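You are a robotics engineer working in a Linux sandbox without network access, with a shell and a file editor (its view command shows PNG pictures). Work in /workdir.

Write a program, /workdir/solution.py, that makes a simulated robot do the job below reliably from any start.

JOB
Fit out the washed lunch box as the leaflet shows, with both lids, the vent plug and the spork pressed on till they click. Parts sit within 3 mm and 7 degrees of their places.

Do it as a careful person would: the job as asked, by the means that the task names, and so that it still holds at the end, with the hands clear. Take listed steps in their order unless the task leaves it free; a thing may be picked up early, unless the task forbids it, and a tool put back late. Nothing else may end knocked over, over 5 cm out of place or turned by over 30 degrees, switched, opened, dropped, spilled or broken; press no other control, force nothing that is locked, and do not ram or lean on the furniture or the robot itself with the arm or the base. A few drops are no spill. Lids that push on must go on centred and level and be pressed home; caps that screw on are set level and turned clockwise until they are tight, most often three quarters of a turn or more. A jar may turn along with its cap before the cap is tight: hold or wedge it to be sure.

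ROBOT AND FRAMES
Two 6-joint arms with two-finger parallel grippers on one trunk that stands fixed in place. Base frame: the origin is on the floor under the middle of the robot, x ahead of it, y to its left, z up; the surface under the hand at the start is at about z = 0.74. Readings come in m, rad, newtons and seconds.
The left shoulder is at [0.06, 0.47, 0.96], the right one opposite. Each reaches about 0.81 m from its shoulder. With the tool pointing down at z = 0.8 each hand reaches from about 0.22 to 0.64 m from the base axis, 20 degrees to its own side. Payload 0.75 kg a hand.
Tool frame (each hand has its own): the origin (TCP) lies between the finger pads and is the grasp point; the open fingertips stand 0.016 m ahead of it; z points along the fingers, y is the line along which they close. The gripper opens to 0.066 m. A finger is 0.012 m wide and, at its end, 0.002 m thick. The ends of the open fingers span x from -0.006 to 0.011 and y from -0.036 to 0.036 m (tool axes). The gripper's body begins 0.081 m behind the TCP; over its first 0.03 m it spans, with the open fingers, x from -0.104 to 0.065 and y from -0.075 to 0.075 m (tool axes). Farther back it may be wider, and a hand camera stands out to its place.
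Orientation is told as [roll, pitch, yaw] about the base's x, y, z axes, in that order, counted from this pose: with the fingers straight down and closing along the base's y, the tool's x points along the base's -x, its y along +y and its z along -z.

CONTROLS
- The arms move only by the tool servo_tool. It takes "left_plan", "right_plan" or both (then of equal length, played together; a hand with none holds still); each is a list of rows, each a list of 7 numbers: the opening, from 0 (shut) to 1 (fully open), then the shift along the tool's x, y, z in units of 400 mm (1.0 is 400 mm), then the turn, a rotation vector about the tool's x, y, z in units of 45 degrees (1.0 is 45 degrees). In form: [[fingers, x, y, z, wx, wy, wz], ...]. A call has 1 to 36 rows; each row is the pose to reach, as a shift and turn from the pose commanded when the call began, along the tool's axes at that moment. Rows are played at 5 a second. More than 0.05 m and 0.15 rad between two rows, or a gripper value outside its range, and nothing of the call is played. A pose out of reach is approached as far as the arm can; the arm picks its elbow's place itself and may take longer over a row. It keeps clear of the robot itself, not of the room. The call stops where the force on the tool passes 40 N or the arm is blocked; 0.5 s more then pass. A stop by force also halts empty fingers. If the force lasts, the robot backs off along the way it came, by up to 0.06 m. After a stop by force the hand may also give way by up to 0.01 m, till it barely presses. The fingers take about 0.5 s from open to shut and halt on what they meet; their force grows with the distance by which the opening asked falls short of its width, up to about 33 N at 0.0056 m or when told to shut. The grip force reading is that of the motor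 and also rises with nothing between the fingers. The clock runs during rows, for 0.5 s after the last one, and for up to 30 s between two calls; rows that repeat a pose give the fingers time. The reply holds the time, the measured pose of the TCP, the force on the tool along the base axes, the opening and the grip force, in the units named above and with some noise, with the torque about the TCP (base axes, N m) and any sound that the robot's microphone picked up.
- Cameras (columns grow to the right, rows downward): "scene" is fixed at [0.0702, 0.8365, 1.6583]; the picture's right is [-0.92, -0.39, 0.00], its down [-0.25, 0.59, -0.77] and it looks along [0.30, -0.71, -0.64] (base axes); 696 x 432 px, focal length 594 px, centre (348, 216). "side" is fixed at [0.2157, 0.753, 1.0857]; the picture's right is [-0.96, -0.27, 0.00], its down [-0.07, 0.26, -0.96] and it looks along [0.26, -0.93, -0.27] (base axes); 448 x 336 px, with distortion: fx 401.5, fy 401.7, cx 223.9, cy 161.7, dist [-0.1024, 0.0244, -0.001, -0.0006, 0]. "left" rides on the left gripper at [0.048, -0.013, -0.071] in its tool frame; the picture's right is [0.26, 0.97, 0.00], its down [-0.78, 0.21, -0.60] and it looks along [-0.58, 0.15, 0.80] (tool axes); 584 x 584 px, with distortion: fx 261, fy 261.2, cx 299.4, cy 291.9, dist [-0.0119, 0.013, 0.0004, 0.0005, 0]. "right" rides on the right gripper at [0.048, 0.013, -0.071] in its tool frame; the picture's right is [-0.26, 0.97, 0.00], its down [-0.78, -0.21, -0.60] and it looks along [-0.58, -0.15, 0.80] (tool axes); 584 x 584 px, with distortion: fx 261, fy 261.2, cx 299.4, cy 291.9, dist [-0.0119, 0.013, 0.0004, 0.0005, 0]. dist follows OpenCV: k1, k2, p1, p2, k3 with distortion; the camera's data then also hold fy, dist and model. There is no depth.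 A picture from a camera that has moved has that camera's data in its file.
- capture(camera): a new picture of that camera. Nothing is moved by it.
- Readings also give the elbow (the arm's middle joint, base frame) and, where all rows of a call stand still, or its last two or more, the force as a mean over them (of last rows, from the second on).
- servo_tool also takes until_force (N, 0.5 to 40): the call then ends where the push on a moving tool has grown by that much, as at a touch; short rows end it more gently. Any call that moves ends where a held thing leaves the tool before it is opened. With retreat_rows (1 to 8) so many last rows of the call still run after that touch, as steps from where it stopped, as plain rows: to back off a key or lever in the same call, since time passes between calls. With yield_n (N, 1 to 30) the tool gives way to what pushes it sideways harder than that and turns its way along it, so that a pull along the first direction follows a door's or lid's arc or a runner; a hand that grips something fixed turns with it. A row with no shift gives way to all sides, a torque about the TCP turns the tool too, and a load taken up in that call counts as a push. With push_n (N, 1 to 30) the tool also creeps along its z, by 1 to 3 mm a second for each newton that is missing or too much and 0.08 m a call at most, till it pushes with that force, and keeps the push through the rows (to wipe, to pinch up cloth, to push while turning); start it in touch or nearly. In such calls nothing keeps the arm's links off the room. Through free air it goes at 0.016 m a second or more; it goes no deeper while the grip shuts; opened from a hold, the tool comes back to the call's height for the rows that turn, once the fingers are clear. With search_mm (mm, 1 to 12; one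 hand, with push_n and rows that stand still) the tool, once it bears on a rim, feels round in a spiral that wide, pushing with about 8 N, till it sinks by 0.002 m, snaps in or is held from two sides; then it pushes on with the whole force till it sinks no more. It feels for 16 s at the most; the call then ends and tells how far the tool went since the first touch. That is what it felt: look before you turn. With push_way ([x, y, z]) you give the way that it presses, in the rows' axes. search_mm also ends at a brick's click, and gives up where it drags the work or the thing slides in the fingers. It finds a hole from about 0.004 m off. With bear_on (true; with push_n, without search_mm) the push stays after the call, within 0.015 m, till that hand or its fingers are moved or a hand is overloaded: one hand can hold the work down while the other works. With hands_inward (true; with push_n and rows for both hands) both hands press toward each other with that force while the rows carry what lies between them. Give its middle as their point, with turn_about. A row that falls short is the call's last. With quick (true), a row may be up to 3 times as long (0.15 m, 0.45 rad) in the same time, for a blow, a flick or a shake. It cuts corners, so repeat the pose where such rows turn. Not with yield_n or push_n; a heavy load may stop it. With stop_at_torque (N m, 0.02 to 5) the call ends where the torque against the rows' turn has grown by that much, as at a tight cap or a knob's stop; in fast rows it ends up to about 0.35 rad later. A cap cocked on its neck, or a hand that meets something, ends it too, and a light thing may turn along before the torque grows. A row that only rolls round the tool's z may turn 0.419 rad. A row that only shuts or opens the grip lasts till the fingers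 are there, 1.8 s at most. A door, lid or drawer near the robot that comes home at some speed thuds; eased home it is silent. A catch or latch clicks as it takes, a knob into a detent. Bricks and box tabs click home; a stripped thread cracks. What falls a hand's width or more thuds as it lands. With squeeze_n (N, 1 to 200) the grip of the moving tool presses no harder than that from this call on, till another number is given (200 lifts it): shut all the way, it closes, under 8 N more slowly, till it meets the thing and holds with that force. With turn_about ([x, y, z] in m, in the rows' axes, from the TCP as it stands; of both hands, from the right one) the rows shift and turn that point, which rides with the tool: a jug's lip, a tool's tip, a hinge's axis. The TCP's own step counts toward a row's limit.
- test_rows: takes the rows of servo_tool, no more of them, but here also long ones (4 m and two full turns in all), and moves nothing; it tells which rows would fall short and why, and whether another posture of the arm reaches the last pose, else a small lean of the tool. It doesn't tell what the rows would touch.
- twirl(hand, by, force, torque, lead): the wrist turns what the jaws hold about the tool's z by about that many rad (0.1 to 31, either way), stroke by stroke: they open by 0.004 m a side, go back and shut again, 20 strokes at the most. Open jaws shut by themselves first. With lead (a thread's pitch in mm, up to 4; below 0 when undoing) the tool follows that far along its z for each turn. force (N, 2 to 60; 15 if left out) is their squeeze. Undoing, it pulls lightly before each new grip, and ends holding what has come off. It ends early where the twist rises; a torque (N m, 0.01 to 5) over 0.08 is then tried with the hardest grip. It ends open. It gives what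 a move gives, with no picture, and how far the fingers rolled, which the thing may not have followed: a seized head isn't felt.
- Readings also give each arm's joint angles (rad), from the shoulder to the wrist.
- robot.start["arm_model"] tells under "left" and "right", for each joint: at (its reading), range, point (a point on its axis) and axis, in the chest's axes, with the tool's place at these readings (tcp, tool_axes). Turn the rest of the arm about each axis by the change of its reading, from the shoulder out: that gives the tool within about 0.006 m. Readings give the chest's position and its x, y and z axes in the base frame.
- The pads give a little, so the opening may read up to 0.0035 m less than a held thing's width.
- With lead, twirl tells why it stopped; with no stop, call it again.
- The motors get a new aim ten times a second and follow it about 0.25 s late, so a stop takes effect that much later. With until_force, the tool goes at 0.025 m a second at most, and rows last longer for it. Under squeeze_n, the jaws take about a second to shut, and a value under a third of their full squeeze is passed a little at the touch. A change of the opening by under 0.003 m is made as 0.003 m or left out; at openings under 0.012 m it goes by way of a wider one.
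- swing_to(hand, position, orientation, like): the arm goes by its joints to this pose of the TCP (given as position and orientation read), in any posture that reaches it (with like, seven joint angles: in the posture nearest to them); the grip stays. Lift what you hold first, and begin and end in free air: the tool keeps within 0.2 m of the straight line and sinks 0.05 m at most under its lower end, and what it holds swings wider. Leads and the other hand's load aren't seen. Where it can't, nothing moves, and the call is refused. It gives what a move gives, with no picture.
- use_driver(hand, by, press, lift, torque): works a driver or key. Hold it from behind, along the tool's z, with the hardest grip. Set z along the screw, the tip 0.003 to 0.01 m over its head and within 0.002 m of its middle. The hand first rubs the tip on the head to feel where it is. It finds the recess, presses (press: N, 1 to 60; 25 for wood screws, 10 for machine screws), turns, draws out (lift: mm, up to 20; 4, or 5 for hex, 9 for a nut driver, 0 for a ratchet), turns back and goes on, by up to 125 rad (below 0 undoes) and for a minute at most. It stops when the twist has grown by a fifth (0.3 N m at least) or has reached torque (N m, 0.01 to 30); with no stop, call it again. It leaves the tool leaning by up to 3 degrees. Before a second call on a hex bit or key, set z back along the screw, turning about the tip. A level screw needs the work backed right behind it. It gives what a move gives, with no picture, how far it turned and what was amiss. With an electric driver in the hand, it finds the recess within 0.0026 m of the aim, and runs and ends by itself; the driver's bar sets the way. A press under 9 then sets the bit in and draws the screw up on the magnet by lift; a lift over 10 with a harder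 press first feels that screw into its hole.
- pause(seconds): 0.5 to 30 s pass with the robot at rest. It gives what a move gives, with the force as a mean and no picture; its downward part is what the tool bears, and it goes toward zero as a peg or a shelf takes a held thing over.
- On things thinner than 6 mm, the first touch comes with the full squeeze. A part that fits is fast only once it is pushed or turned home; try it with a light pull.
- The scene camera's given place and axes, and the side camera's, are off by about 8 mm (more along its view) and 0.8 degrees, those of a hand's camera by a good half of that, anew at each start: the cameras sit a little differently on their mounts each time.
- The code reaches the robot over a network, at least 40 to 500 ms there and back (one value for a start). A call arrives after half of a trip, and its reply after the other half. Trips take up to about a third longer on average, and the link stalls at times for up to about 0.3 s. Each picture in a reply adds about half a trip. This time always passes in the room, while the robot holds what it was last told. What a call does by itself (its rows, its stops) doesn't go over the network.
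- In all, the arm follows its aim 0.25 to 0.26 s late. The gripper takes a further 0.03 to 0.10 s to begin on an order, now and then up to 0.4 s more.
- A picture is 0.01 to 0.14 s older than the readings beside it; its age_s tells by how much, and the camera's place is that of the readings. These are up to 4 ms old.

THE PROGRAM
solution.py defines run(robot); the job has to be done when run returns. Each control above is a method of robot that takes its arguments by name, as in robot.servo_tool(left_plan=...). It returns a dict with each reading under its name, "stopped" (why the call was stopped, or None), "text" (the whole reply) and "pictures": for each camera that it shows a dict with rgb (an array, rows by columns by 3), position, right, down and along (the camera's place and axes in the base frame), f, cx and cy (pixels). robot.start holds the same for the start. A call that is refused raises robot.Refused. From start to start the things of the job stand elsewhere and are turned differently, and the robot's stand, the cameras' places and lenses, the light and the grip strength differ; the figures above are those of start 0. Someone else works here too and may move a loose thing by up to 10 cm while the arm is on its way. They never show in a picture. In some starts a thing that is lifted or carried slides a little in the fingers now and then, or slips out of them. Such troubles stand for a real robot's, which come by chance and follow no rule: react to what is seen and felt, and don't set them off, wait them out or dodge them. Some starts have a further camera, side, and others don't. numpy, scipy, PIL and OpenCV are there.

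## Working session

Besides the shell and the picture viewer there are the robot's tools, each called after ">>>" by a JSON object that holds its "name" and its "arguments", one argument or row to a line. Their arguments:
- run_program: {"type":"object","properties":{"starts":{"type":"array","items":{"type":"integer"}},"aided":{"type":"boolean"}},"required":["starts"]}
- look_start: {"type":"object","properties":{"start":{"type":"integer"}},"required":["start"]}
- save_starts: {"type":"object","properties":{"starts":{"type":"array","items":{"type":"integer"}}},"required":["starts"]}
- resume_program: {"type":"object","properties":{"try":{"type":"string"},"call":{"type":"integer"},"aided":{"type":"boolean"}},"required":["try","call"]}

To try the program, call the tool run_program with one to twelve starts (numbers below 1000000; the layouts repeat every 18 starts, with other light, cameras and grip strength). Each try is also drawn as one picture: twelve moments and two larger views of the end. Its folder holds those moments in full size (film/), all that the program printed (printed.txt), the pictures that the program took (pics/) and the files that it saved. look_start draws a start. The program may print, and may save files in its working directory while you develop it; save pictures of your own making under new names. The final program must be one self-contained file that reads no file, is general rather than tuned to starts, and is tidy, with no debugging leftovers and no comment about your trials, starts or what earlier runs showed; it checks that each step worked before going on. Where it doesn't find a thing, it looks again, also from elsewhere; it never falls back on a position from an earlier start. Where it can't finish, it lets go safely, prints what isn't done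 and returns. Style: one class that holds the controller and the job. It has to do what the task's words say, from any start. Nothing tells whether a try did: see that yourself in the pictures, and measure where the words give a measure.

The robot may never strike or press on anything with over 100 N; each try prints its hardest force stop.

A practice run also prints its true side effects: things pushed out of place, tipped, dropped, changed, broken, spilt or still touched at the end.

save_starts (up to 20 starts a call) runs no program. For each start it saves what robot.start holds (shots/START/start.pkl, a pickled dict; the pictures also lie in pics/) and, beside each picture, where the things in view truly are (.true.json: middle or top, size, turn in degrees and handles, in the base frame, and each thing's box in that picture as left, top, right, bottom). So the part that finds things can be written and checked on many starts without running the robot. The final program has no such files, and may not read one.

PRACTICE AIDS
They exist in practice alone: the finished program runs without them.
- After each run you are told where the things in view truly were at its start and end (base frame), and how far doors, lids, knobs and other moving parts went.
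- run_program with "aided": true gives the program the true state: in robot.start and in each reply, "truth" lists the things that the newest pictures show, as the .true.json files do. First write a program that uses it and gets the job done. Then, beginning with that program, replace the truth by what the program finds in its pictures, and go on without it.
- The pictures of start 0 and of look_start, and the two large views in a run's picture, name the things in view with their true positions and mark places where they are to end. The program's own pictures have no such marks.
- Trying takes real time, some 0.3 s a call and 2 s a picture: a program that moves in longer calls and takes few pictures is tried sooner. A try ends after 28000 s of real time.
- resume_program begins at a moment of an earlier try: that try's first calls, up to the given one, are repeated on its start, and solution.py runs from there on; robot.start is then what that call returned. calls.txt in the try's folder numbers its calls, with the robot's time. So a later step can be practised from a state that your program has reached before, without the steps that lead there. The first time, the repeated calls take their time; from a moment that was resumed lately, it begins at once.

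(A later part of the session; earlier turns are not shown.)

```bash
cd /workdir; cat src/d_survey.py
```

```text
    # ------------------------------------------------------------ finding things

    def patches(self, view, piece, height):
        """Where the patches of a piece's colour and size would lie at this height, the largest first."""
        mask = np.uint8(self.colour_map(view, piece.colour) > 0.5) & (1 - view.fingers)
        _, _, stats, middles = cv2.connectedComponentsWithStats(
            cv2.morphologyEx(mask, cv2.MORPH_CLOSE, np.ones((3, 3), np.uint8)))
        spots = self.ground(view, middles, height)
        scale = view.focal[0] / norm(spots - self.camera(view)[:3, 3], axis=1)
        extent = stats[:, 2:4].max(1) / scale / norm(np.ptp(piece.points, axis=0))
        likely = ((extent > 0.3) & (extent < 1.7) & (stats[:, 4] > 25)
                  & (spots[:, :2] > WORKSPACE[0]).all(1) & (spots[:, :2] < WORKSPACE[1]).all(1))
        return spots[sorted(np.flatnonzero(likely[1:]) + 1, key=lambda k: -stats[k, 4])[:6]]

    def discover(self, view, name, spread=STANDING):
        """The best fit of an upright thing anywhere in the picture, or None."""
        model, found = SHAPES[name], []
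        middle = model.pieces[0].points.mean(0)
        for foot in (self.fitted[name][2, 3],) if name in self.fitted else FEET.get(name, (0,)):
            for x, y, _ in self.patches(view, model.pieces[0], TABLE + foot + middle[2]):
                for flip in (0, np.pi) if model.symmetry == 360 else (0,):
                    pose = level(x, y, TABLE + foot, flip) @ frame(position=-middle * (1, 1, 0))
                    yaws = np.arange(-90, 90, 10) * DEG if model.symmetry else (0,)
                    fit = self.search(view, name, pose, 0.01 + 0.25 * model.size.max(), yaws, spread)
                    if self.credible(name, fit) and self.stands_free(view, name, fit.pose):
                        fit.upright = flatten(fit.pose, TABLE + foot)
                        found.append(fit)
        return max(found, key=lambda fit: fit.merit, default=None)

    @staticmethod
    def credible(name, fit):
        return fit.support > 0.55 and fit.count >= (40 if SHAPES[name].size.max() > 0.1 else 12)

    def stands_free(self, view, name, pose):
        """Rules out the leaflet's pictures, and the box's ring in place of the pot."""
        if self.leaflet is not None:
            sight = apply(inv(self.leaflet), np.linspace(self.camera(view)[:3, 3], pose[:3, 3], 40))
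            if ((sight[:, 0] > LEAFLET_SLOPE * sight[:, 2]) & (abs(sight[:, 1]) < LEAFLET_WIDTH / 2 + 0.015)).any():
                return False
        return name != "pot" or not self.over_box(pose[:3, 3])

    def over_box(self, spot):
        return "box" in self.where and (abs(apply(inv(self.where["box"]), spot[None])[0, :2]) < (0.095, 0.06)).all()

    def find_step(self, views, near, far, length):
        """The middle of a straight line across the table, between near and far, behind which it gets brighter."""
        x, y = np.arange(near, far, 0.002), np.arange(-0.5, 0.45, 0.01)
        points = np.stack(np.broadcast_arrays(x[:, None], y, TABLE), -1)
        shades = []
        for view in views:
            pixels = self.project(view, apply(inv(self.camera(view)), points))
            shade = np.log(self.sample(view.hsv[..., 2].copy(), pixels) + 5)
            outside = ((pixels < 0) | (pixels > view.image.shape[1::-1])).any(-1)
            shade[outside | (self.sample(view.fingers, pixels) > 0)] = np.nan
            shades.append(np.clip(shade[4:] - shade[:-4], -0.6, 0.6))
        rise = np.float32(np.nansum(shades, 0) / np.maximum(np.isfinite(shades).sum(0), 1))
        yaws = np.arange(-20, 20.1, 0.5) * DEG
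        rows = np.arange(len(rise))[:, None, None] - np.tan(yaws)[:, None] * y / 0.002
        lines = self.sample(rise, np.stack(np.broadcast_arrays(np.arange(len(y)), rows), -1)).reshape(rows.shape)
        scores = np.maximum(lines - 0.15, 0) @ (abs(y[:, None] - y) < length / 2)
        row, turned, middle = np.unravel_index(scores.argmax(), scores.shape)
        return level(x[row + 2] - np.tan(yaws[turned]) * y[middle], y[middle], TABLE, yaws[turned])

    def viewpoints(self, hand, target, distance, roll=0.0, lean=0.0, past_box=False):
        """Poses from which the camera has the target above the fingers in its picture, and their costs.
        They lean from the shoulder's side; to see past the box they may also sway across that."""
        toward = np.arctan2(*(target - SHOULDER[hand])[1::-1])
        sway = 27 if past_box else 0
        rolls, leans, sways = np.mgrid[-150:151:15, -10:61:5, -sway:sway + 1:9].reshape(3, -1) * DEG
        poses = (frame(turn(np.outer(sways, about(2, toward)[:, 0])) @ pointing(toward + rolls, leans, toward), target)
                 @ frame(position=(0.14 * distance - 0.048, 0, 0.071 - distance)))
        cost = abs(leans - lean) + 0.4 * abs(rolls - roll) + 0.5 * abs(sways)
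        cost += 30 * np.maximum(0, SAFE_HEIGHT - 0.04 - poses[:, 2, 3]) + self.misgiving(poses)
        cost += 10 * (self.slack(hand, poses) < 0.02) + 10 * (self.body_room(poses) < 0.02)
        return poses, cost + (3 * self.screening(hand, poses, target) if past_box else 0)

    def eyes(self, hand, tools):
        return (tools @ self.arms[hand].mount)[..., :3, 3]

    def screening(self, hand, tools, spot):
        """Share of a small thing at this spot that the box hides from the camera at these tool poses."""
        return np.mean([self.hidden(corner, self.eyes(hand, tools), {"box": self.where["box"]})
                        for corner in spot + grid((-8, 8), (-8, 8), -6)], 0)

    def seeing_hand(self, spot):
        """The nearer hand, unless the other sees a spot much better."""
        return min(HANDS, key=lambda hand: self.viewpoints(hand, spot, 0.2, past_box=True)[1].min()
                   + 0.7 * (hand != self.nearer_hand(spot)))

    def body_room(self, poses):
        """How far the gripper's body stays from the robot's own stand and from the leaflet."""
        gaps = (apply(poses, GRIPPER_BODY)[..., ::2] - STAND_EDGE).max(-1)
        if self.leaflet is not None:
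            points = apply(inv(self.leaflet) @ poses, GRIPPER_BODY)
            gaps = np.minimum(gaps, np.maximum(LEAFLET_SLOPE * points[..., 2] - points[..., 0],
                                               abs(points[..., 1]) - LEAFLET_WIDTH / 2 - 0.015))
        return gaps.min(-1)

    def misgiving(self, poses):
        """Cost of tool poses for being like those at which something has gone wrong."""
        return sum(4.0 * (norm(poses[..., :2, 3] - pose[:2, 3], axis=-1) < 0.035)
                   * (norm(poses[..., :3, :3] - pose[:3, :3], axis=(-2, -1)) < 0.25) for pose in self.mishaps)

    def look_from(self, hand, pose):
        self.travel(hand, pose)
        return self.look(hand)

    def look_at(self, hand, target, distance, **options):
        poses, cost = self.viewpoints(hand, np.asarray(target), distance, **options)
        return self.look_from(hand, poses[cost.argmin()])

    def make_way(self, hand):
        """Park the other hand."""
        other = HANDS[hand == "left"]
        if norm(self.arms[other].goal[:3, 3] - PARKED[other][:3, 3]) > 0.02:
            self.transfer(other, PARKED[other])

    def travel(self, hand, goal):
        self.make_way(hand)
        self.transfer(hand, goal)

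    def transfer(self, hand, goal):
        """Go to a pose over the top of everything."""
        start = self.arms[hand].goal
        poses = [raised(pose, SAFE_HEIGHT - pose[2, 3]) for pose in (start, goal) if pose[2, 3] < SAFE_HEIGHT - 0.005]
        self.move(hand, *(self.within_reach(hand, pose) for pose in poses + [goal]))

    def within_reach(self, hand, pose):
        """The pose, drawn toward the shoulder or pushed away from it as far as the joints demand."""
        inward = (SHOULDER[hand] - pose[:3, 3]) * (1, 1, 0)
        shares = np.outer(np.linspace(0, 0.25, 51), (1, -1)).ravel()
        poses = frame(position=np.outer(shares, inward)) @ pose
        return poses[np.argmax(self.slack(hand, poses) > 0)]

    @staticmethod
    def nearer_hand(spot):
        return min(HANDS, key=lambda hand: norm(spot - SHOULDER[hand]))

    def overview(self, hand, roll=0, lean=15):
        """Pictures of the hand's half of the table."""
        side = np.sign(SHOULDER[hand][1])
        for x, y, own_roll in ((0.35, 0.32, 30), (0.54, 0.3, 15), (0.54, 0.06, 30), (0.35, 0.06, 45)):
            yield self.look_at(hand, (x, side * y, TABLE), 0.36, roll=side * (own_roll + roll) * DEG, lean=lean * DEG)

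    def sweep(self, spot=None):
        """Pictures of a spot, and then of the whole table from ever other sides."""
        if spot is not None:
            for roll in (0, 100, -100):
                yield self.look_at(self.nearer_hand(spot), spot, 0.3, roll=roll * DEG)
        for roll, lean in ((0, 15), (-120, 0), (100, 30)):
            for hand in HANDS:
                yield from self.overview(hand, roll, lean)

    def survey(self):
        """Calibrate both arms on the box, and find everything on the table."""
        views = []
        for hand in HANDS:
            self.transfer(hand, PARKED[hand])
            self.set_opening(hand, FULL_OPENING)
        for hand in HANDS[::-1]:
            views += self.overview(hand)
            self.calibrate_camera(views[-4:])
        for view in views:
            self.sight_box(view)
        if "box" not in self.where and not any(self.sight_box(view) for view in self.sweep()):
            raise RuntimeError("the box is not to be found")
        close = []
        for hand in HANDS:
            for roll, lean, distance in CALIBRATION_VIEWS:
                close.append(self.look_at(hand, self.where["box"][:3, 3] + (0, 0, 0.03), distance,
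                                          roll=roll * DEG, lean=lean * DEG))
                self.sight_box(close[-1])
        self.table_edge = self.find_step(views + close, STAND_EDGE[0], 0.4, 0.75)
        self.leaflet = self.find_step(views + close, 0.56, 0.82, LEAFLET_WIDTH)
        for name in (*SEATS, "rack"):
            fits = [fit for fit in (self.discover(view, name) for view in views) if fit]
            if fits:
                self.lay(name, max(fits, key=lambda fit: fit.merit).upright)
        for name in SEATS:
            if name not in self.where:
                self.locate(name)

    def record(self, name, pose):
        """Note where a thing was found; a fitted one tells where the box is."""
        if name in self.fitted:
            self.where["box"] = pose @ inv(self.fitted[name])
        else:
            self.where[name] = pose

    def lay(self, name, pose):
        """Note where a thing is, and that this is how it rests."""
        self.lying[name] = inv(flatten(pose, TABLE)) @ pose
        self.record(name, pose)
        if name == "ice pack" and abs(pose[2, 0]) > 0.7:
            self.handling[name] = ON_ITS_SIDE
        elif name in RIGHTING:
            self.handling[name] = (RIGHTING if lean_of(pose) > FALLEN else HANDLING)[name]

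    def has_fallen(self, name):
        return self.handling[name] is not HANDLING[name]

    def at_rest(self, name):
        """A thing's last known place, at the height and with the tilt at which it rests."""
        lying = self.fitted[name] if name in self.fitted else self.lying.get(name, np.eye(4))
        return flatten(self.scene()[name] @ inv(lying), TABLE) @ lying

    def sight_box(self, view):
        fit = self.search(view, "box", self.where["box"], 0.04, spread=LOOSE) if "box" in self.where else None
        if fit:
            flipped = self.fit(view, "box", fit.pose @ frame(about(2, np.pi)), LOOSE, reaches=(3, 2.5))
            fit = flipped if flipped.count > fit.count + 8 else fit
        if not fit or not self.credible("box", fit):
            fit = self.discover(view, "box", LOOSE)
        if fit:
            seen = inv(self.camera(view)) @ fit.pose
            self.note_box(view, fit)
            self.calibrate()
            self.where["box"] = flatten(self.camera(view) @ seen, TABLE)
        return fit is not None

    def inspect(self, name):
        """Look at a thing from close by, anew if it has moved, and tell its ends apart."""
        for _ in range(3):
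            spot = self.scene()[name][:3, 3]
            target, distance = spot + (0, 0, 0.02), 0.1 + 0.55 * max(SHAPES[name].size.max(), 0.09)
            view = self.look_at(self.seeing_hand(target), target, distance, past_box=True)
            fit = self.discover(view, name) if len(FEET.get(name, ())) > 1 else None
            if fit:
                self.lay(name, fit.upright)
            if not self.track(view, name, 0.03):
                return False
            if name in SEATS and name not in self.fitted:
                self.turned_round(view, name)
            if norm(self.scene()[name][:3, 3] - spot) < MOVED:
                return True
        return False

    def triangulate(self, views, name, spot):
        """Where the rays through the patches of a thing's colour near this spot meet, or None."""
        across, eyes = [], []
        for view in views:
            spots, eye = self.patches(view, SHAPES[name].fallen[0], spot[2]), self.camera(view)[:3, 3]
            for near in spots[norm(spots - spot, axis=1) < 0.07][:1]:
                across.append(np.eye(3) - np.outer(near - eye, near - eye) / norm(near - eye) ** 2)
                eyes.append(across[-1] @ eye)
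        return np.linalg.solve(sum(across), sum(eyes)) if len(eyes) > 1 else None

    def settled(self, name, pose):
        """A measured pose, made exact where the part rests squarely, and how far it was off what it rests on."""
        model = SHAPES[name]
        middle = frame(position=model.fallen[0].points.mean(0))
        if not model.symmetry:
            pose = pose @ frame(about(2, -np.arctan2(pose[2, 0], pose[2, 1])))
        tilt = SQUARE_TILTS[lean_of(pose @ inv(SQUARE_TILTS)).argmin()]
        carrier = pose @ middle @ inv(tilt)
        if lean_of(carrier) < (3.5 if model.symmetry else 14) * DEG:
            pose = flatten(carrier) @ tilt @ inv(middle)
        tops = [TABLE]
        for other, place in self.others(name).items():
            spot = (inv(place) @ carrier)[:2, 3]
            tops += [place[2, 3] + high[2] for low, high in SHAPES[other].solids
                     if (low[:2] < spot).all() and (spot < high[:2]).all()]
        lowest = min(apply(pose, piece.points)[:, 2].min() for piece in model.fallen)
        gap = min(lowest - np.array(tops), key=abs)
        return raised(pose, -gap) if gap < (3 if model.symmetry else 7) * MM else pose, abs(gap)

    def look_twice(self, hand, spot):
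        """Pictures of a spot from two directions that are well apart."""
        poses, cost = self.viewpoints(hand, spot, 0.2, past_box=True)
        poses, cost = poses[np.argsort(cost)[:600]], np.sort(cost)[:600]
        eyes = self.eyes(hand, poses)
        pairs = cost[:, None] + cost + 4 * ramp(cdist(eyes, eyes), 0.115, 0)
        return [self.look_from(hand, poses[index]) for index in divmod(pairs.argmin(), len(poses))]

    def look_low(self, hand, name, spot):
        """A picture of a spot from as much from the side as there is room for."""
        tools, opening, scene = frame(position=spot) @ LOW_VIEWS, self.arms[hand].opening, self.others(name)
        cost = self.access(hand, tools, LIFT, opening, scene) + 100 * LOW_VIEWS[:, 2, 3]
        cost[self.clearance(tools, *gripper(opening), scene) < 0.015] = np.inf
        cost[(apply(tools, GRIPPER_BODY)[..., 1].max(-1) > LEFT_BOUND) | (self.screening(hand, tools, spot) > 0.3)] = np.inf
        if np.isinf(cost.min()):
            return self.look_at(hand, spot, 0.18, lean=30 * DEG, past_box=True)
        return self.look_from(hand, tools[cost.argmin()])

    def likely_spots(self, view, name, last):
        """Where a part may lie that shows in a picture, on top of the box or on the table: the two
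        spots nearest to where it was last."""
        piece = SHAPES[name].fallen[0]
        high = [spot for spot in self.patches(view, piece, TABLE + 0.068) if self.over_box(spot)]
        spots = [spot for spot in (*high, *self.patches(view, piece, TABLE + 0.015))
                 if self.over_table(spot) and self.stands_free(view, name, frame(position=spot))]
        return sorted(spots, key=lambda spot: norm(spot - last))[:2]

    def over_table(self, spot):
        """Whether a point is over the part of the table that belongs to the job, and at most as high as the box."""
        x, _, z = apply(inv(self.table_edge), spot[None])[0]
        return x > 0 and spot[1] < LEFT_BOUND and -0.008 < z < 0.1

    def snowflake(self, views, pose):
        """Evidence for or against the snowflake, which marks the top of the ice pack, if it lies at this pose."""
        evidence, points = 0, apply(pose, grid(np.arange(-8, 9), np.arange(-8, 9), 22))
        for view in views:
            eye = self.camera(view)[:3, 3]
            pixels = self.project(view, apply(inv(self.camera(view)), points))
            facing = (eye - points.mean(0)) @ pose[:3, 2] / norm(eye - points.mean(0))
            if not (self.hidden(eye, points, self.others("ice pack")).any() or self.sample(view.fingers, pixels).any()):
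                pale, full = np.percentile(self.sample(view.hsv[..., 1].copy(), pixels), (3, 80))
                self.note("flake", facing, pale / full)  #dev
                evidence += max(facing - 0.15, 0) * np.sign(0.75 * full - pale)
        return evidence

    def study(self, name, spot):
        """Look from three sides how a part lies that may have fallen over; tells whether it is there.
        One that was on its side is unlikely to have turned end for end."""
        hand = self.seeing_hand(spot)
        views = self.look_twice(hand, spot)
        centre = self.triangulate(views, name, spot)
        if centre is None or not self.over_table(centre):
            return False
        views.append(self.look_low(hand, name, centre))
        return self.judge(name, spot, views)  #dev

    def judge(self, name, spot, views):  #dev
        centre = self.triangulate(views, name, spot)
        if SHAPES[name].fallen[0].colour == "bright":       # only its upper side is lit
            centre[2] -= 0.3 * SHAPES[name].size[0]
        middle = frame(position=SHAPES[name].fallen[0].points.mean(0))
        guesses = level(*centre, np.arange(0, 360, 15) * DEG) @ TILTS[name][:, None] @ inv(middle)
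        scores = sum(np.array([[self.slide_over(view, name, guess, 0.006)[0] for guess in row] for row in guesses])
                     for view in views)
        axis = self.scene()[name][:2, 2]
        poses, fits = guesses[np.arange(len(guesses)), (scores + 0.03 * guesses[..., :2, 2] @ axis).argmax(1)], []
        for angle, reaches in ((10, (8, 4, 2.5)), (4, (4, 2.5)), (1.5, (3, 2.5))):
            spread = np.r_[2 * MM, 2 * MM, 0.04 * SHAPES[name].size.max(), np.full(3, angle * DEG)]
            for view in views:
                poses = [self.slide_over(view, name, pose, 0.005)[1] for pose in poses]
                fits.append([self.fit(view, name, pose, spread, pivot=flatten(pose @ middle), reaches=reaches)
                             for pose in poses])
                poses = [fit.pose for fit in fits[-1]]
        last = np.array(fits[-len(views):]).T
        rests, gaps = zip(*(self.settled(name, pose) for pose in poses))
        merits = [sum(fit.merit for fit in each) * (1 - 15 * min(gap, 0.01)) * (1 - 0.3 * (rest[:2, 2] @ axis < -0.7))
                  for each, gap, rest in zip(last, gaps, rests)]
        best = np.argmax(merits)
        self.verdicts = [(round(m), round(lean_of(p) / DEG), round(lean_of(r) / DEG), round(g / MM), [round(f.support, 2) for f in each]) for m, p, r, each, g in sorted(zip(merits, poses, rests, last, gaps), key=lambda e: -e[0])]  #dev
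        self.note("study", name, centre, self.verdicts[:4])  #dev
        if sum(self.credible(name, fit) for fit in last[best]) < 2:
            return False
        faces = rests[best], rests[best] @ middle @ tipped(1, 180)[0] @ inv(middle)
        self.lay(name, max(faces, key=lambda pose: self.snowflake(views, pose)) if name == "ice pack" else faces[0])
        return self.has_fallen(name) or self.inspect(name)

    def locate(self, name):
        """Make sure where a thing is; search for it if it is not where it was last seen. A part that
        may have fallen over is studied, unless it is the pot and plainly stands."""
        last = self.scene().get(name)
        wary = last is not None and name in RIGHTING and name in self.shaken
        plain, studied = not wary or name == "pot" and not self.has_fallen(name), []
        if last is not None and plain and self.inspect(name):
            return
        for view in self.sweep(None if last is None else last[:3, 3]):
            fit = self.discover(view, name) if plain else None
            if fit:
                self.lay(name, fit.upright)
                if self.inspect(name):
                    return
            for spot in self.likely_spots(view, name, last[:3, 3]) if wary else ():
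                if all(norm(spot - old) > 0.02 for old in studied):
                    studied.append(spot)
                    if self.study(name, spot):
                        return
        self.shaken.add(name)
        raise RuntimeError(f"the {name} is not to be found")
```

```bash
cd /workdir; cat src/f_hand.py
```

```text
    # ------------------------------------------------------------ handling

    def track(self, view, name, radius=0.012):
        """Update a thing's pose from a picture, searching within the radius; tells whether it is there."""
        pose = self.at_rest(name)
        fit = unmoved = self.fit(view, name, pose, UNMOVED)
        if radius and (fit.support < 0.9 or fit.count < 80):
            fits = [self.search(view, name, pose, radius)]
            if max(fit.support, fits[0].support) < 0.8:
                fits += [self.fit(view, name, level(x * MM, y * MM, 0) @ pose) for x in (-5, 5) for y in (-5, 5)]
            fit = max([unmoved] + fits, key=lambda fit: fit.merit + 4 * (fit is unmoved))
        self.note("track", name, fit.count, fit.support, step_of(inv(self.scene()[name]) @ fit.pose), fit.doubt, fit.bleed, "" if fit is unmoved else "wide")  #dev
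        if not self.credible(name, fit):
            return False
        self.record(name, fit.pose)
        return True

    def turned_round(self, view, name):
        """Tell the ends of a part apart by where its colour shows; true if they had been mistaken."""
        if SHAPES[name].symmetry != 360 or name == "box" or self.has_fallen(name):
            return False
        pieces, pose = SHAPES[name].pieces, self.scene()[name]
        flipped = self.fit(view, name, pose @ frame(about(2, np.pi))).pose
        evidence = (2 * ramp(self.colour_map(view, pieces[0].colour, True), 0.1, 0.6) - 1) * (1 - view.fingers)
        scores = [np.sum(evidence * self.paint(view, [apply(inv(self.camera(view)) @ each, piece.points)
                                                      for piece in pieces if piece.colour == pieces[0].colour]))
                  for each in (pose, flipped)]
        self.note("flip", float(scores[0] - scores[1]))  #dev
        if scores[1] < scores[0] + 10:
            return False
        self.record(name, flipped)
        return True

    def check_grip(self, view, jostled=False):
        """Measure how the held thing lies in the fingers; tells whether it has slid or tilted there."""
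        arm, tool = self.arms[view.hand], self.true_pose(view.hand, view.joints)
        pads, believed, fresh = tool @ frame(position=PAD - (0, 0, 0.003)), tool @ inv(arm.grip), not arm.in_view
        if not self.holds(view.hand):
            raise RuntimeError(f"the {arm.held} has slipped out of the fingers")

        def refit(drop, tilt, spread, reaches):
            start = raised(pads, -drop * MM) @ frame(about(1, tilt * DEG))
            fit = self.fit(view, arm.held, start @ inv(pads) @ believed, spread, pivot=start, reaches=reaches)
            likelihood = 1 - 0.003 * abs(drop) - 0.005 * abs(tilt) - 0.05 * (drop * tilt != 0)
            fit.merit = fit.count * fit.support * likelihood
            return fit

        fit = steady = refit(0, 0, PICKED, (7, 4, 2.5)) if fresh else refit(0, 0, IN_HAND, (3, 2.5))
        strained = not fresh and norm(steady.step[:3]) > 1.5 * MM
        if strained or steady.support < 0.8:
            astray = steady.support < (0.4 if not jostled else 0.5 if arm.held in VAGUE_PARTS else 0.8)
            drops = (0, 3, 6, 9, 12) + (-3, -6) * astray
            tilts = (0,) + (-4, 4, -8, 8, -14, 14, -22, 22) * astray
            best = max((refit(drop, tilt, PICKED if fresh else SLIPPED, (4, 2.5)) for drop in drops for tilt in tilts),
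                       key=lambda fit: fit.merit)
            slip = step_of(inv(pads) @ best.pose @ inv(believed) @ pads)
            self.note("  other", best.count, best.support, slip)  #dev
            gain = best.support - steady.support
            if (gain > (-0.03 if strained else 0.1) and (best.support > 0.7 or gain > 0.3)
                    and best.count > max(0.75 * arm.in_view, 0.95 * steady.count)
                    and (fresh or norm(slip[:3]) > 2.5 * MM or abs(slip[4]) > 3 * DEG)):
                fit = best
        self.note("grip", arm.held, steady.count, steady.support, steady.step, steady.bleed, "" if fit is steady else "SLID")  #dev
        if fit.support < 0.25:
            raise RuntimeError(f"the {arm.held} lies askew in the fingers")
        if fit is not steady or (fit.support > 0.7 and (fresh or norm(fit.step[3:]) > 0.9 * DEG)):
            spin = 0 if SHAPES[arm.held].symmetry else yaw_of(inv(believed) @ fit.pose)
            arm.grip, arm.in_view = frame(about(2, spin)) @ inv(fit.pose) @ tool, fit.count
        return fit is not steady

    def holds(self, hand):
        return self.reading[hand + "_width"] > 0.8 * MM

    def straddle(self, hand, name, grip):
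        """Bring the open fingers down on both sides of a thing; returns the tool's goal."""
        goal, how = self.where[name] @ grip, self.handling[name]
        self.travel(hand, raised(goal, SAFE_HEIGHT - goal[2, 3]))
        self.set_opening(hand, how.width + how.gap)
        self.move(hand, raised(goal, LIFT))
        view, spot = self.look(hand), self.where[name][:3, 3]
        if not self.track(view, name) or self.turned_round(view, name) or norm(self.where[name][:3, 3] - spot) > MOVED:
            raise RuntimeError(f"the {name} does not lie as expected")
        goal = self.where[name] @ grip
        self.approach(hand, raised(goal, LIFT - 0.012), 2 * MM)
        if not self.lower(hand, goal, 1 * MM) and self.miss(hand)[2] < -0.0035 - abs(goal[2, 1]) * how.gap / 2:
            raise RuntimeError(f"the fingers do not get down beside the {name}")
        if how.sink:
            self.lower(hand, raised(goal, -how.sink), 3 * MM, 0.002)
        else:
            self.relax(hand)
        return goal

    def close_on(self, hand, name, grip, goal):
        """Shut the fingers, which are meant to be at the goal, and take the thing to be held with this grip."""
        arm, how = self.arms[hand], self.handling[name]
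        along = (inv(goal) @ self.tool(hand))[:3, 3] * (1, 0, 1)
        width = self.set_opening(hand, 0)
        tilt = turn_of((inv(goal) @ self.tool(hand))[:3, :3])[1]
        self.note("closed", width / MM, np.r_[along], tilt / DEG, self.reading[hand + "_gripper_force"])  #dev
        if abs(width - how.width + MM) > 2 * MM + how.sink / 3:
            raise RuntimeError(f"the fingers did not close on the {name}")
        arm.held, arm.grip, arm.in_view = name, grip @ frame(about(1, tilt), along), 0

    def pick(self, name, plan):
        hand, arm = plan.hand, self.arms[plan.hand]
        self.lying[name] = self.lying.get(name, np.eye(4)) @ inv(self.where[name]) @ plan.source
        self.where[name] = plan.source
        if name in TIPPY_PARTS:
            self.shaken.add(name)
        goal = self.straddle(hand, name, plan.grip)
        self.close_on(hand, name, plan.grip, goal)
        arm.source = self.where.pop(name)
        self.rise(hand, LIFT)
        arm.goal = raised(goal, LIFT)
        self.check_grip(self.look(hand))

    def draw_back(self, hand, opening):
        """Open the fingers in free air, and draw the tool back along its own axis."""
        self.set_opening(hand, opening)
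        self.rise(hand, 0.07, axes=self.tool(hand)[:3, :3] @ DOWN)
        self.arms[hand].goal = self.tool(hand)

    def pass_on(self, name, plan):
        """Hold out a divider that is held by its edges, and take it by its tab with the other hand."""
        giver, taker, opening = self.arms[plan.hand], self.arms[plan.taker], HANDLING[name].width + 0.025
        self.carry(plan.hand, plan.meeting)
        self.check_grip(self.look(plan.hand))
        self.set_opening(plan.taker, opening)
        grip = plan.turned @ plan.new_grip
        try:
            self.move(plan.taker, *(self.scene()[name] @ grip @ frame(position=(0, 0, -back))
                                    for back in (0.07, 0.035)))
            fit = self.search(self.look(plan.taker), name, self.scene()[name], 0.012, spread=PASSED)
            self.note("passed", fit.count, fit.support, step_of(inv(self.scene()[name]) @ fit.pose), fit.doubt, self.miss(plan.taker))  #dev
            if fit.support < 0.4:
                raise RuntimeError(f"the {name} is not seen in the other hand")
            goal = fit.pose @ grip
            if not self.lower(plan.taker, goal, 1 * MM, 0.01, goal[:3, :3] @ DOWN):
                raise RuntimeError(f"the fingers do not get round the {name}")
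            self.relax(plan.taker)
            self.handling[name] = HANDLING[name]
            self.close_on(plan.taker, name, plan.new_grip, goal)
        except RuntimeError:
            self.handling[name] = RIGHTING[name]
            self.draw_back(plan.taker, opening)
            raise
        giver.held = giver.grip = None
        spots, cost = self.free_spots(name, self.where["box"], 360)
        cost += self.access(plan.taker, spots @ taker.grip, LIFT, opening, self.others(name))
        taker.source = spots[cost.argmin()]
        self.draw_back(plan.hand, RIGHTING[name].width + RIGHTING[name].release)
        self.make_way(plan.taker)
        self.check_grip(self.look(plan.taker))

    def carry(self, hand, target):
        """Take the held thing over the top of everything to above the target, turning it on the way."""
        arm, shoulder = self.arms[hand], SHOULDER[hand]
        start, goal = arm.goal, target @ arm.grip
        height = max(SAFE_HEIGHT - 0.02, goal[2, 3] + 0.012)
        first, last = (self.joints_for(hand, pose) for pose in (start, goal))
        swing = yaw_of(goal[:, 1:]) - yaw_of(start[:, 1:])
        tilt = turn_of(about(2, swing) @ start[:3, :3] @ goal[:3, :3].T)
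        rough = (last - first)[0] - (last - first)[5]
        swing = rough + wrap(swing - rough)
        share = np.linspace(0, 1, 4 + int(max(abs(swing), norm(tilt)) / 0.2))
        ends = [complex(*(pose[:2, 3] - shoulder[:2])) for pose in (start, goal)]
        spots = ends[0] * (ends[1] / ends[0]) ** share
        poses = frame(about(2, swing * (share - 1)) @ turn(np.outer(1 - share, tilt)) @ goal[:3, :3],
                      np.c_[spots.real + shoulder[0], spots.imag + shoulder[1], np.full(len(share), height)])
        self.make_way(hand)
        self.move(hand, *(self.within_reach(hand, pose) for pose in poses))

    def track_veiled_box(self, view, afresh):
        """Update the box's pose from its outline, which shows faintly through the held lid."""
        seen_from, box = inv(self.camera(view)) @ self.scene()["lid"], flatten(self.where["box"], TABLE)
        opaque = self.paint(view, [apply(seen_from, piece.points) for piece in SHAPES["lid"].pieces])
        view.fingers = view.fingers | cv2.dilate(opaque, np.ones((21, 21), np.uint8))
        shifts = (0, -5 * MM, 5 * MM) if afresh else (0,)
        fit = max((self.fit_pieces(view, VEILED_BOX, box @ level(x, y, 0), STANDING if afresh else UNMOVED,
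                                   self.others("box"), reaches=(8 if afresh else 4, 4, 2.5))
                   for x in shifts for y in shifts), key=lambda fit: fit.merit)
        self.note("veiled", fit.count, fit.support, step_of(inv(self.where["box"]) @ fit.pose), fit.doubt, fit.bleed)  #dev
        if not self.credible("box", fit) or fit.doubt[:2].max() > 0.6 * MM:
            return False
        self.where["box"] = fit.pose
        return True

    def beacon(self):
        """The thing by which the box is located."""
        return "lid" if "lid" in self.fitted else "box"

    def sight(self, hand, afresh=False, jostled=False):
        """Look at the held part and its host; tells whether the part has slid in the fingers.
        Close to its place the part may hide the host."""
        view, name = self.look(hand), self.arms[hand].held
        slid, host = self.check_grip(view, jostled), self.beacon()
        close = (self.scene()[name] - self.seat_pose(name))[2, 3] < SEATS[name].stops[0] - 0.008
        if name == "lid":
            seen = close or self.track_veiled_box(view, afresh)
        else:
            seen = self.track(view, host, 0 if close else 0.03 if afresh else 0.012) or close
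        if not seen and (afresh or name not in BULKY_PARTS):
            raise RuntimeError(f"the {host} is not where it was")
        return slid

    def line_up(self, hand, offset, height, tolerance, jostled=False):
        """Hold the part at this height over its place, as the camera sees the two."""
        arm = self.arms[hand]
        for _ in range(4):
            self.approach(hand, raised(self.seat_pose(arm.held) @ offset, height) @ arm.grip, tolerance)
            self.sight(hand, jostled=jostled)
            arm.goal = raised(self.seat_pose(arm.held) @ offset, height) @ arm.grip
            miss = self.miss(hand)
            self.note("line up", height / MM, miss)  #dev
            if norm(miss[:2]) < 2.5 * tolerance and norm(miss[3:]) < 3 * DEG:
                self.lower(hand, arm.goal, tolerance)
                return
        raise RuntimeError(f"the {arm.held} does not line up with its place")

    def height_over_seat(self, hand):
        """How far the held part's underside is above its place; a tilt counts for a little,
        as the part may give in the fingers."""
        name = self.arms[hand].held
        corners = grid((-500, 500), (-500, 500), 0) * SHAPES[name].size
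        heights = apply(inv(self.seat_pose(name)) @ self.scene()[name], corners)[:, 2]
        return min(heights.max(), heights.mean() + 0.0012 + 0.1 * (name in DIVIDERS))

    def slide_in(self, hand, offset, jostled):
        """Bring the part down to its place, looking on the way; tells whether it got there."""
        arm, place = self.arms[hand], SEATS[self.arms[hand].held]

        def goal(height, skew=0.0):
            return raised(self.seat_pose(arm.held) @ offset @ frame(about(2, skew)), height) @ arm.grip

        if place.skew:
            skew = max((-place.skew, place.skew), key=lambda skew: self.slack(hand, goal(place.stops[0], skew)))
            self.line_up(hand, offset @ frame(about(2, skew)), place.stops[0], 1 * MM, jostled)
            if not self.lower(hand, goal(place.stops[1], skew), 1 * MM, 0.005) or self.sight(hand):
                return False
            self.move(hand, goal(place.stops[1]))
            if self.sight(hand):
                return False
            self.lower(hand, goal(place.stops[1]), 0.6 * MM, 0.003)
            if self.lower(hand, goal(0.03), 1.5 * MM, 0.003):
                self.lower(hand, goal(place.drop or -0.008), 3 * MM, 0.005)
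        else:
            self.line_up(hand, offset, place.stops[0], 1.5 * MM, jostled)
            self.line_up(hand, offset, place.stops[1], 0.7 * MM)
            self.lower(hand, goal(-0.008), 3 * MM, 0.003)
            self.check_grip(self.look(hand), jostled=True)
        self.note("sunk", self.height_over_seat(hand) / MM, step_of(inv(self.seat_pose(arm.held) @ offset) @ self.scene()[arm.held]))  #dev
        return self.height_over_seat(hand) < place.within

    def press(self, hand, most, travel):
        """Push down, harder and harder and yielding to the sides, till it clicks or the tool has sunk too far."""
        arm, snaps, start = self.arms[hand], self.snaps, self.tool(hand)[2, 3]
        give = jacobian(hand, self.joints(hand), self.working_point(hand))[:3] / STIFFNESS
        for _ in range(20):
            *sideways, upward = self.reading[hand + "_wrist_force"]
            wanted = most - upward
            if self.snaps > snaps or wanted < 1 or self.tool(hand)[2, 3] < start - travel:
                break
            push = np.r_[0.6 * np.array(sideways), -min(wanted, 5 if wanted > 14 else 2.5)]
            if not self.follow(hand, [arm.aim + push @ give]):
                break
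            self.note("  press", self.miss(hand), self.reading[hand + "_wrist_force"])  #dev
        self.relax(hand)

    def release(self, hand):
        """Let go and draw the hand up."""
        arm, how = self.arms[hand], self.handling[self.arms[hand].held]
        self.relax(hand)
        arm.held = arm.grip = None
        self.set_opening(hand, how.width + how.release)
        self.rise(hand, 0.045)
        arm.goal = raised(arm.goal, 0.045)

    def push_home(self, name):
        """Press with the fingertips on the top of a part that has entered its place; a round one is
        kept level by holding them apart."""
        tools, opening = self.scene()[name] @ PRESSING[name], 0 if SHAPES[name].symmetry else 0.4 * SHAPES[name].size[0]
        costs = {hand: self.access(hand, tools, LIFT, opening, self.others(name)) + 8 * ramp(-tools[:, 2, 2], 1, 0.7)
                 + 0.2 * norm(tools - self.arms[hand].goal, axis=(1, 2)) for hand in HANDS}
        hand = min(costs, key=lambda hand: costs[hand].min())
        if np.isinf(costs[hand].min()):
            raise RuntimeError(f"the {name} cannot be pressed")
        arm, spot, snaps = self.arms[hand], PRESSING[name][costs[hand].argmin()], self.snaps
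        self.pushes[name] += 1
        self.set_opening(hand, opening)
        self.travel(hand, raised(self.scene()[name] @ spot, LIFT))
        if not self.track(self.look(hand), self.beacon()):
            raise RuntimeError(f"the {self.beacon()} is not where it was")
        goal = self.scene()[name] @ spot
        self.approach(hand, raised(goal, 0.009), 1 * MM)
        self.lower(hand, raised(goal, -0.008 - SEATS[name].drop), 3 * MM, 0.003)
        if self.miss(hand)[2] < -0.012 - SEATS[name].drop - SEATS[name].within:
            raise RuntimeError(f"something is in the way over the {name}")
        self.press(hand, 38 if SEATS[name].clicks else 10, 0.006)
        self.rise(hand, LIFT)
        arm.goal = raised(goal, LIFT)
        if self.snaps > snaps:
            self.clicked.add(name)

    def click_in(self, hand, retried):
        """Press the held part on; tells whether it can be let go. Short of a click that is so when it is
        deep enough to stay by itself, or when the fingers only slide down the pot lid."""
        snaps = self.snaps
        self.press(hand, 34, self.height_over_seat(hand) + 0.003)
        if self.snaps > snaps or (self.arms[hand].held == "pot lid" and self.height_over_seat(hand) < -1 * MM):
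            return True
        self.check_grip(self.look(hand), jostled=True)
        return self.height_over_seat(hand) < (4.5 if retried else 2.2) * MM

    def insert(self, hand, name, turned):
        place, snaps = SEATS[name], self.snaps
        for attempt, (x, y) in enumerate(((0, 0), (0, 0), (0, 1.5), (0, -1.5), (1.5, 0), (-1.5, 0))):
            if not attempt or name in BULKY_PARTS:
                hover = raised(self.seat_pose(name) @ turned, place.stops[0])
                aside = 0.04 * (hover @ self.arms[hand].grip)[:3, 0] * (1, 1, 0) * (name in BULKY_PARTS)
                self.carry(hand, frame(position=aside) @ hover)
                self.sight(hand, afresh=True, jostled=attempt > 0)
            entered = self.slide_in(hand, level(x * MM, y * MM, 0) @ turned, attempt > 0)
            if self.snaps > snaps or (entered and (not place.clicks or self.click_in(hand, attempt > 0))):
                break
            self.note("BLOCKED")  #dev
            self.rise(hand, place.stops[0] + 0.008 - (self.scene()[name] - self.seat_pose(name))[2, 3])
        else:
            raise RuntimeError(f"the {name} does not go into its place")
        self.release(hand)
        self.fitted[name], self.pushes[name] = inv(self.where["box"]) @ self.seat_pose(name), 0
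        if self.snaps > snaps:
            self.clicked.add(name)
        self.note("snaps", self.snaps - snaps)  #dev

    def measure(self, name, roll=0.0):
        """Look how a part lies in its place; tells whether it is there. A divider, which may have
        jammed in its guides, is looked at from the side."""
        seat, jams = self.seat_pose(name), [(0, 0)]
        target = seat[:3, 3] + (0, 0, 0.03)
        hand = min(HANDS, key=lambda hand: norm(target - self.arms[hand].goal[:3, 3]))
        if name in DIVIDERS:
            outward = target - SHOULDER[hand]
            target = target - 0.08 * np.sign(outward @ seat[:3, 1]) * np.cos(roll) * seat[:3, 1]
            roll = wrap(2 * (yaw_of(seat) - np.arctan2(outward[1], outward[0]))) / 2
            jams += [(height, tilt) for height in (3, 6, 9, 12, 16) for tilt in (0, -5, 5)]
        view = self.look_at(hand, target, 0.17, roll=roll)
        if not self.track(view, self.beacon(), 0.03):
            raise RuntimeError(f"the {self.beacon()} is not where it was")
        seat = self.seat_pose(name)
        fits = [self.fit(view, name, raised(seat, height * MM) @ frame(about(1, tilt * DEG)),
                         GUIDED if name in DIVIDERS else SEATED, reaches=(4, 3, 2.5)) for height, tilt in jams]
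        if name not in DIVIDERS:
            fits.append(self.search(view, name, seat, 0.015, spread=SEATED * (4, 4, 1, 1, 1, 3)))
        fit = max(fits, key=lambda fit: fit.merit * (1.15 if fit is fits[0] else 1))
        self.note("measure", name, fits[0].count, fits[0].support, fit.count, fit.support, step_of(inv(seat) @ fit.pose), fit.doubt)  #dev
        if fit.support < 0.4 or fit.count < 12:
            return False
        if name not in self.clicked:
            self.fitted[name] = inv(self.where["box"]) @ fit.pose
        return True

    def is_near_seat(self, name, shift, height, angle):
        """Whether a part is within this shift, height and angle of its place."""
        offsets = inv(self.seat_pose(name) @ SHAPES[name].turns) @ self.scene()[name]
        twist = abs(yaw_of(offsets)).min() if SHAPES[name].symmetry else 0
        return (norm(offsets[0, :2, 3]) < shift and abs(offsets[0, 2, 3]) < height
                and np.hypot(twist, lean_of(offsets[0])) < angle)

    def set_down(self, hand, target):
        """Lower the held thing from above the target till it rests, and let it go."""
        name, goal = self.arms[hand].held, target @ self.arms[hand].grip
        self.approach(hand, raised(goal, 0.008), 2 * MM)
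        self.lower(hand, raised(goal, -0.008), 4 * MM, 0.003)
        self.release(hand)
        self.lay(name, target)

    def shift(self, name, target, plan):
        """Take a thing to another place on the table, and see where it has come to rest."""
        self.pick(name, plan)
        self.carry(plan.hand, target @ plan.turn)
        self.check_grip(self.look(plan.hand))
        self.set_down(plan.hand, target @ plan.turn)
        if name in self.shaken or not self.track(self.look(plan.hand), name):
            self.locate(name)

    def tow(self, plan):
        """Draw the rack along by a divider that stands between its pegs."""
        hand, arm, how = plan.hand, self.arms[plan.hand], self.handling[plan.name]
        self.straddle(hand, plan.name, plan.grip)
        start = self.where[plan.name]
        self.set_opening(hand, 0)
        self.note("tow", plan.way / MM, plan.yaw / DEG)  #dev
        if self.holds(hand):
            self.rise(hand, 0.004)
            for share in (0.25, 0.5, 0.75, 1):
                self.move(hand, start @ level(0, share * plan.way, 0.004, share * plan.yaw) @ plan.grip)
                self.note("  towed", self.miss(hand), self.reading[hand + "_wrist_force"])  #dev
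            self.lower(hand, raised(arm.goal, -0.004), 4 * MM, 0.003)
            shift = flatten(self.tool(hand) @ inv(plan.grip), start[2, 3]) @ inv(start)
            self.where.update({name: shift @ self.where[name] for name in (*self.racked(), "rack")})
        self.relax(hand)
        self.set_opening(hand, how.width + how.gap)
        self.rise(hand, LIFT)
        arm.goal = raised(arm.goal, LIFT)
```

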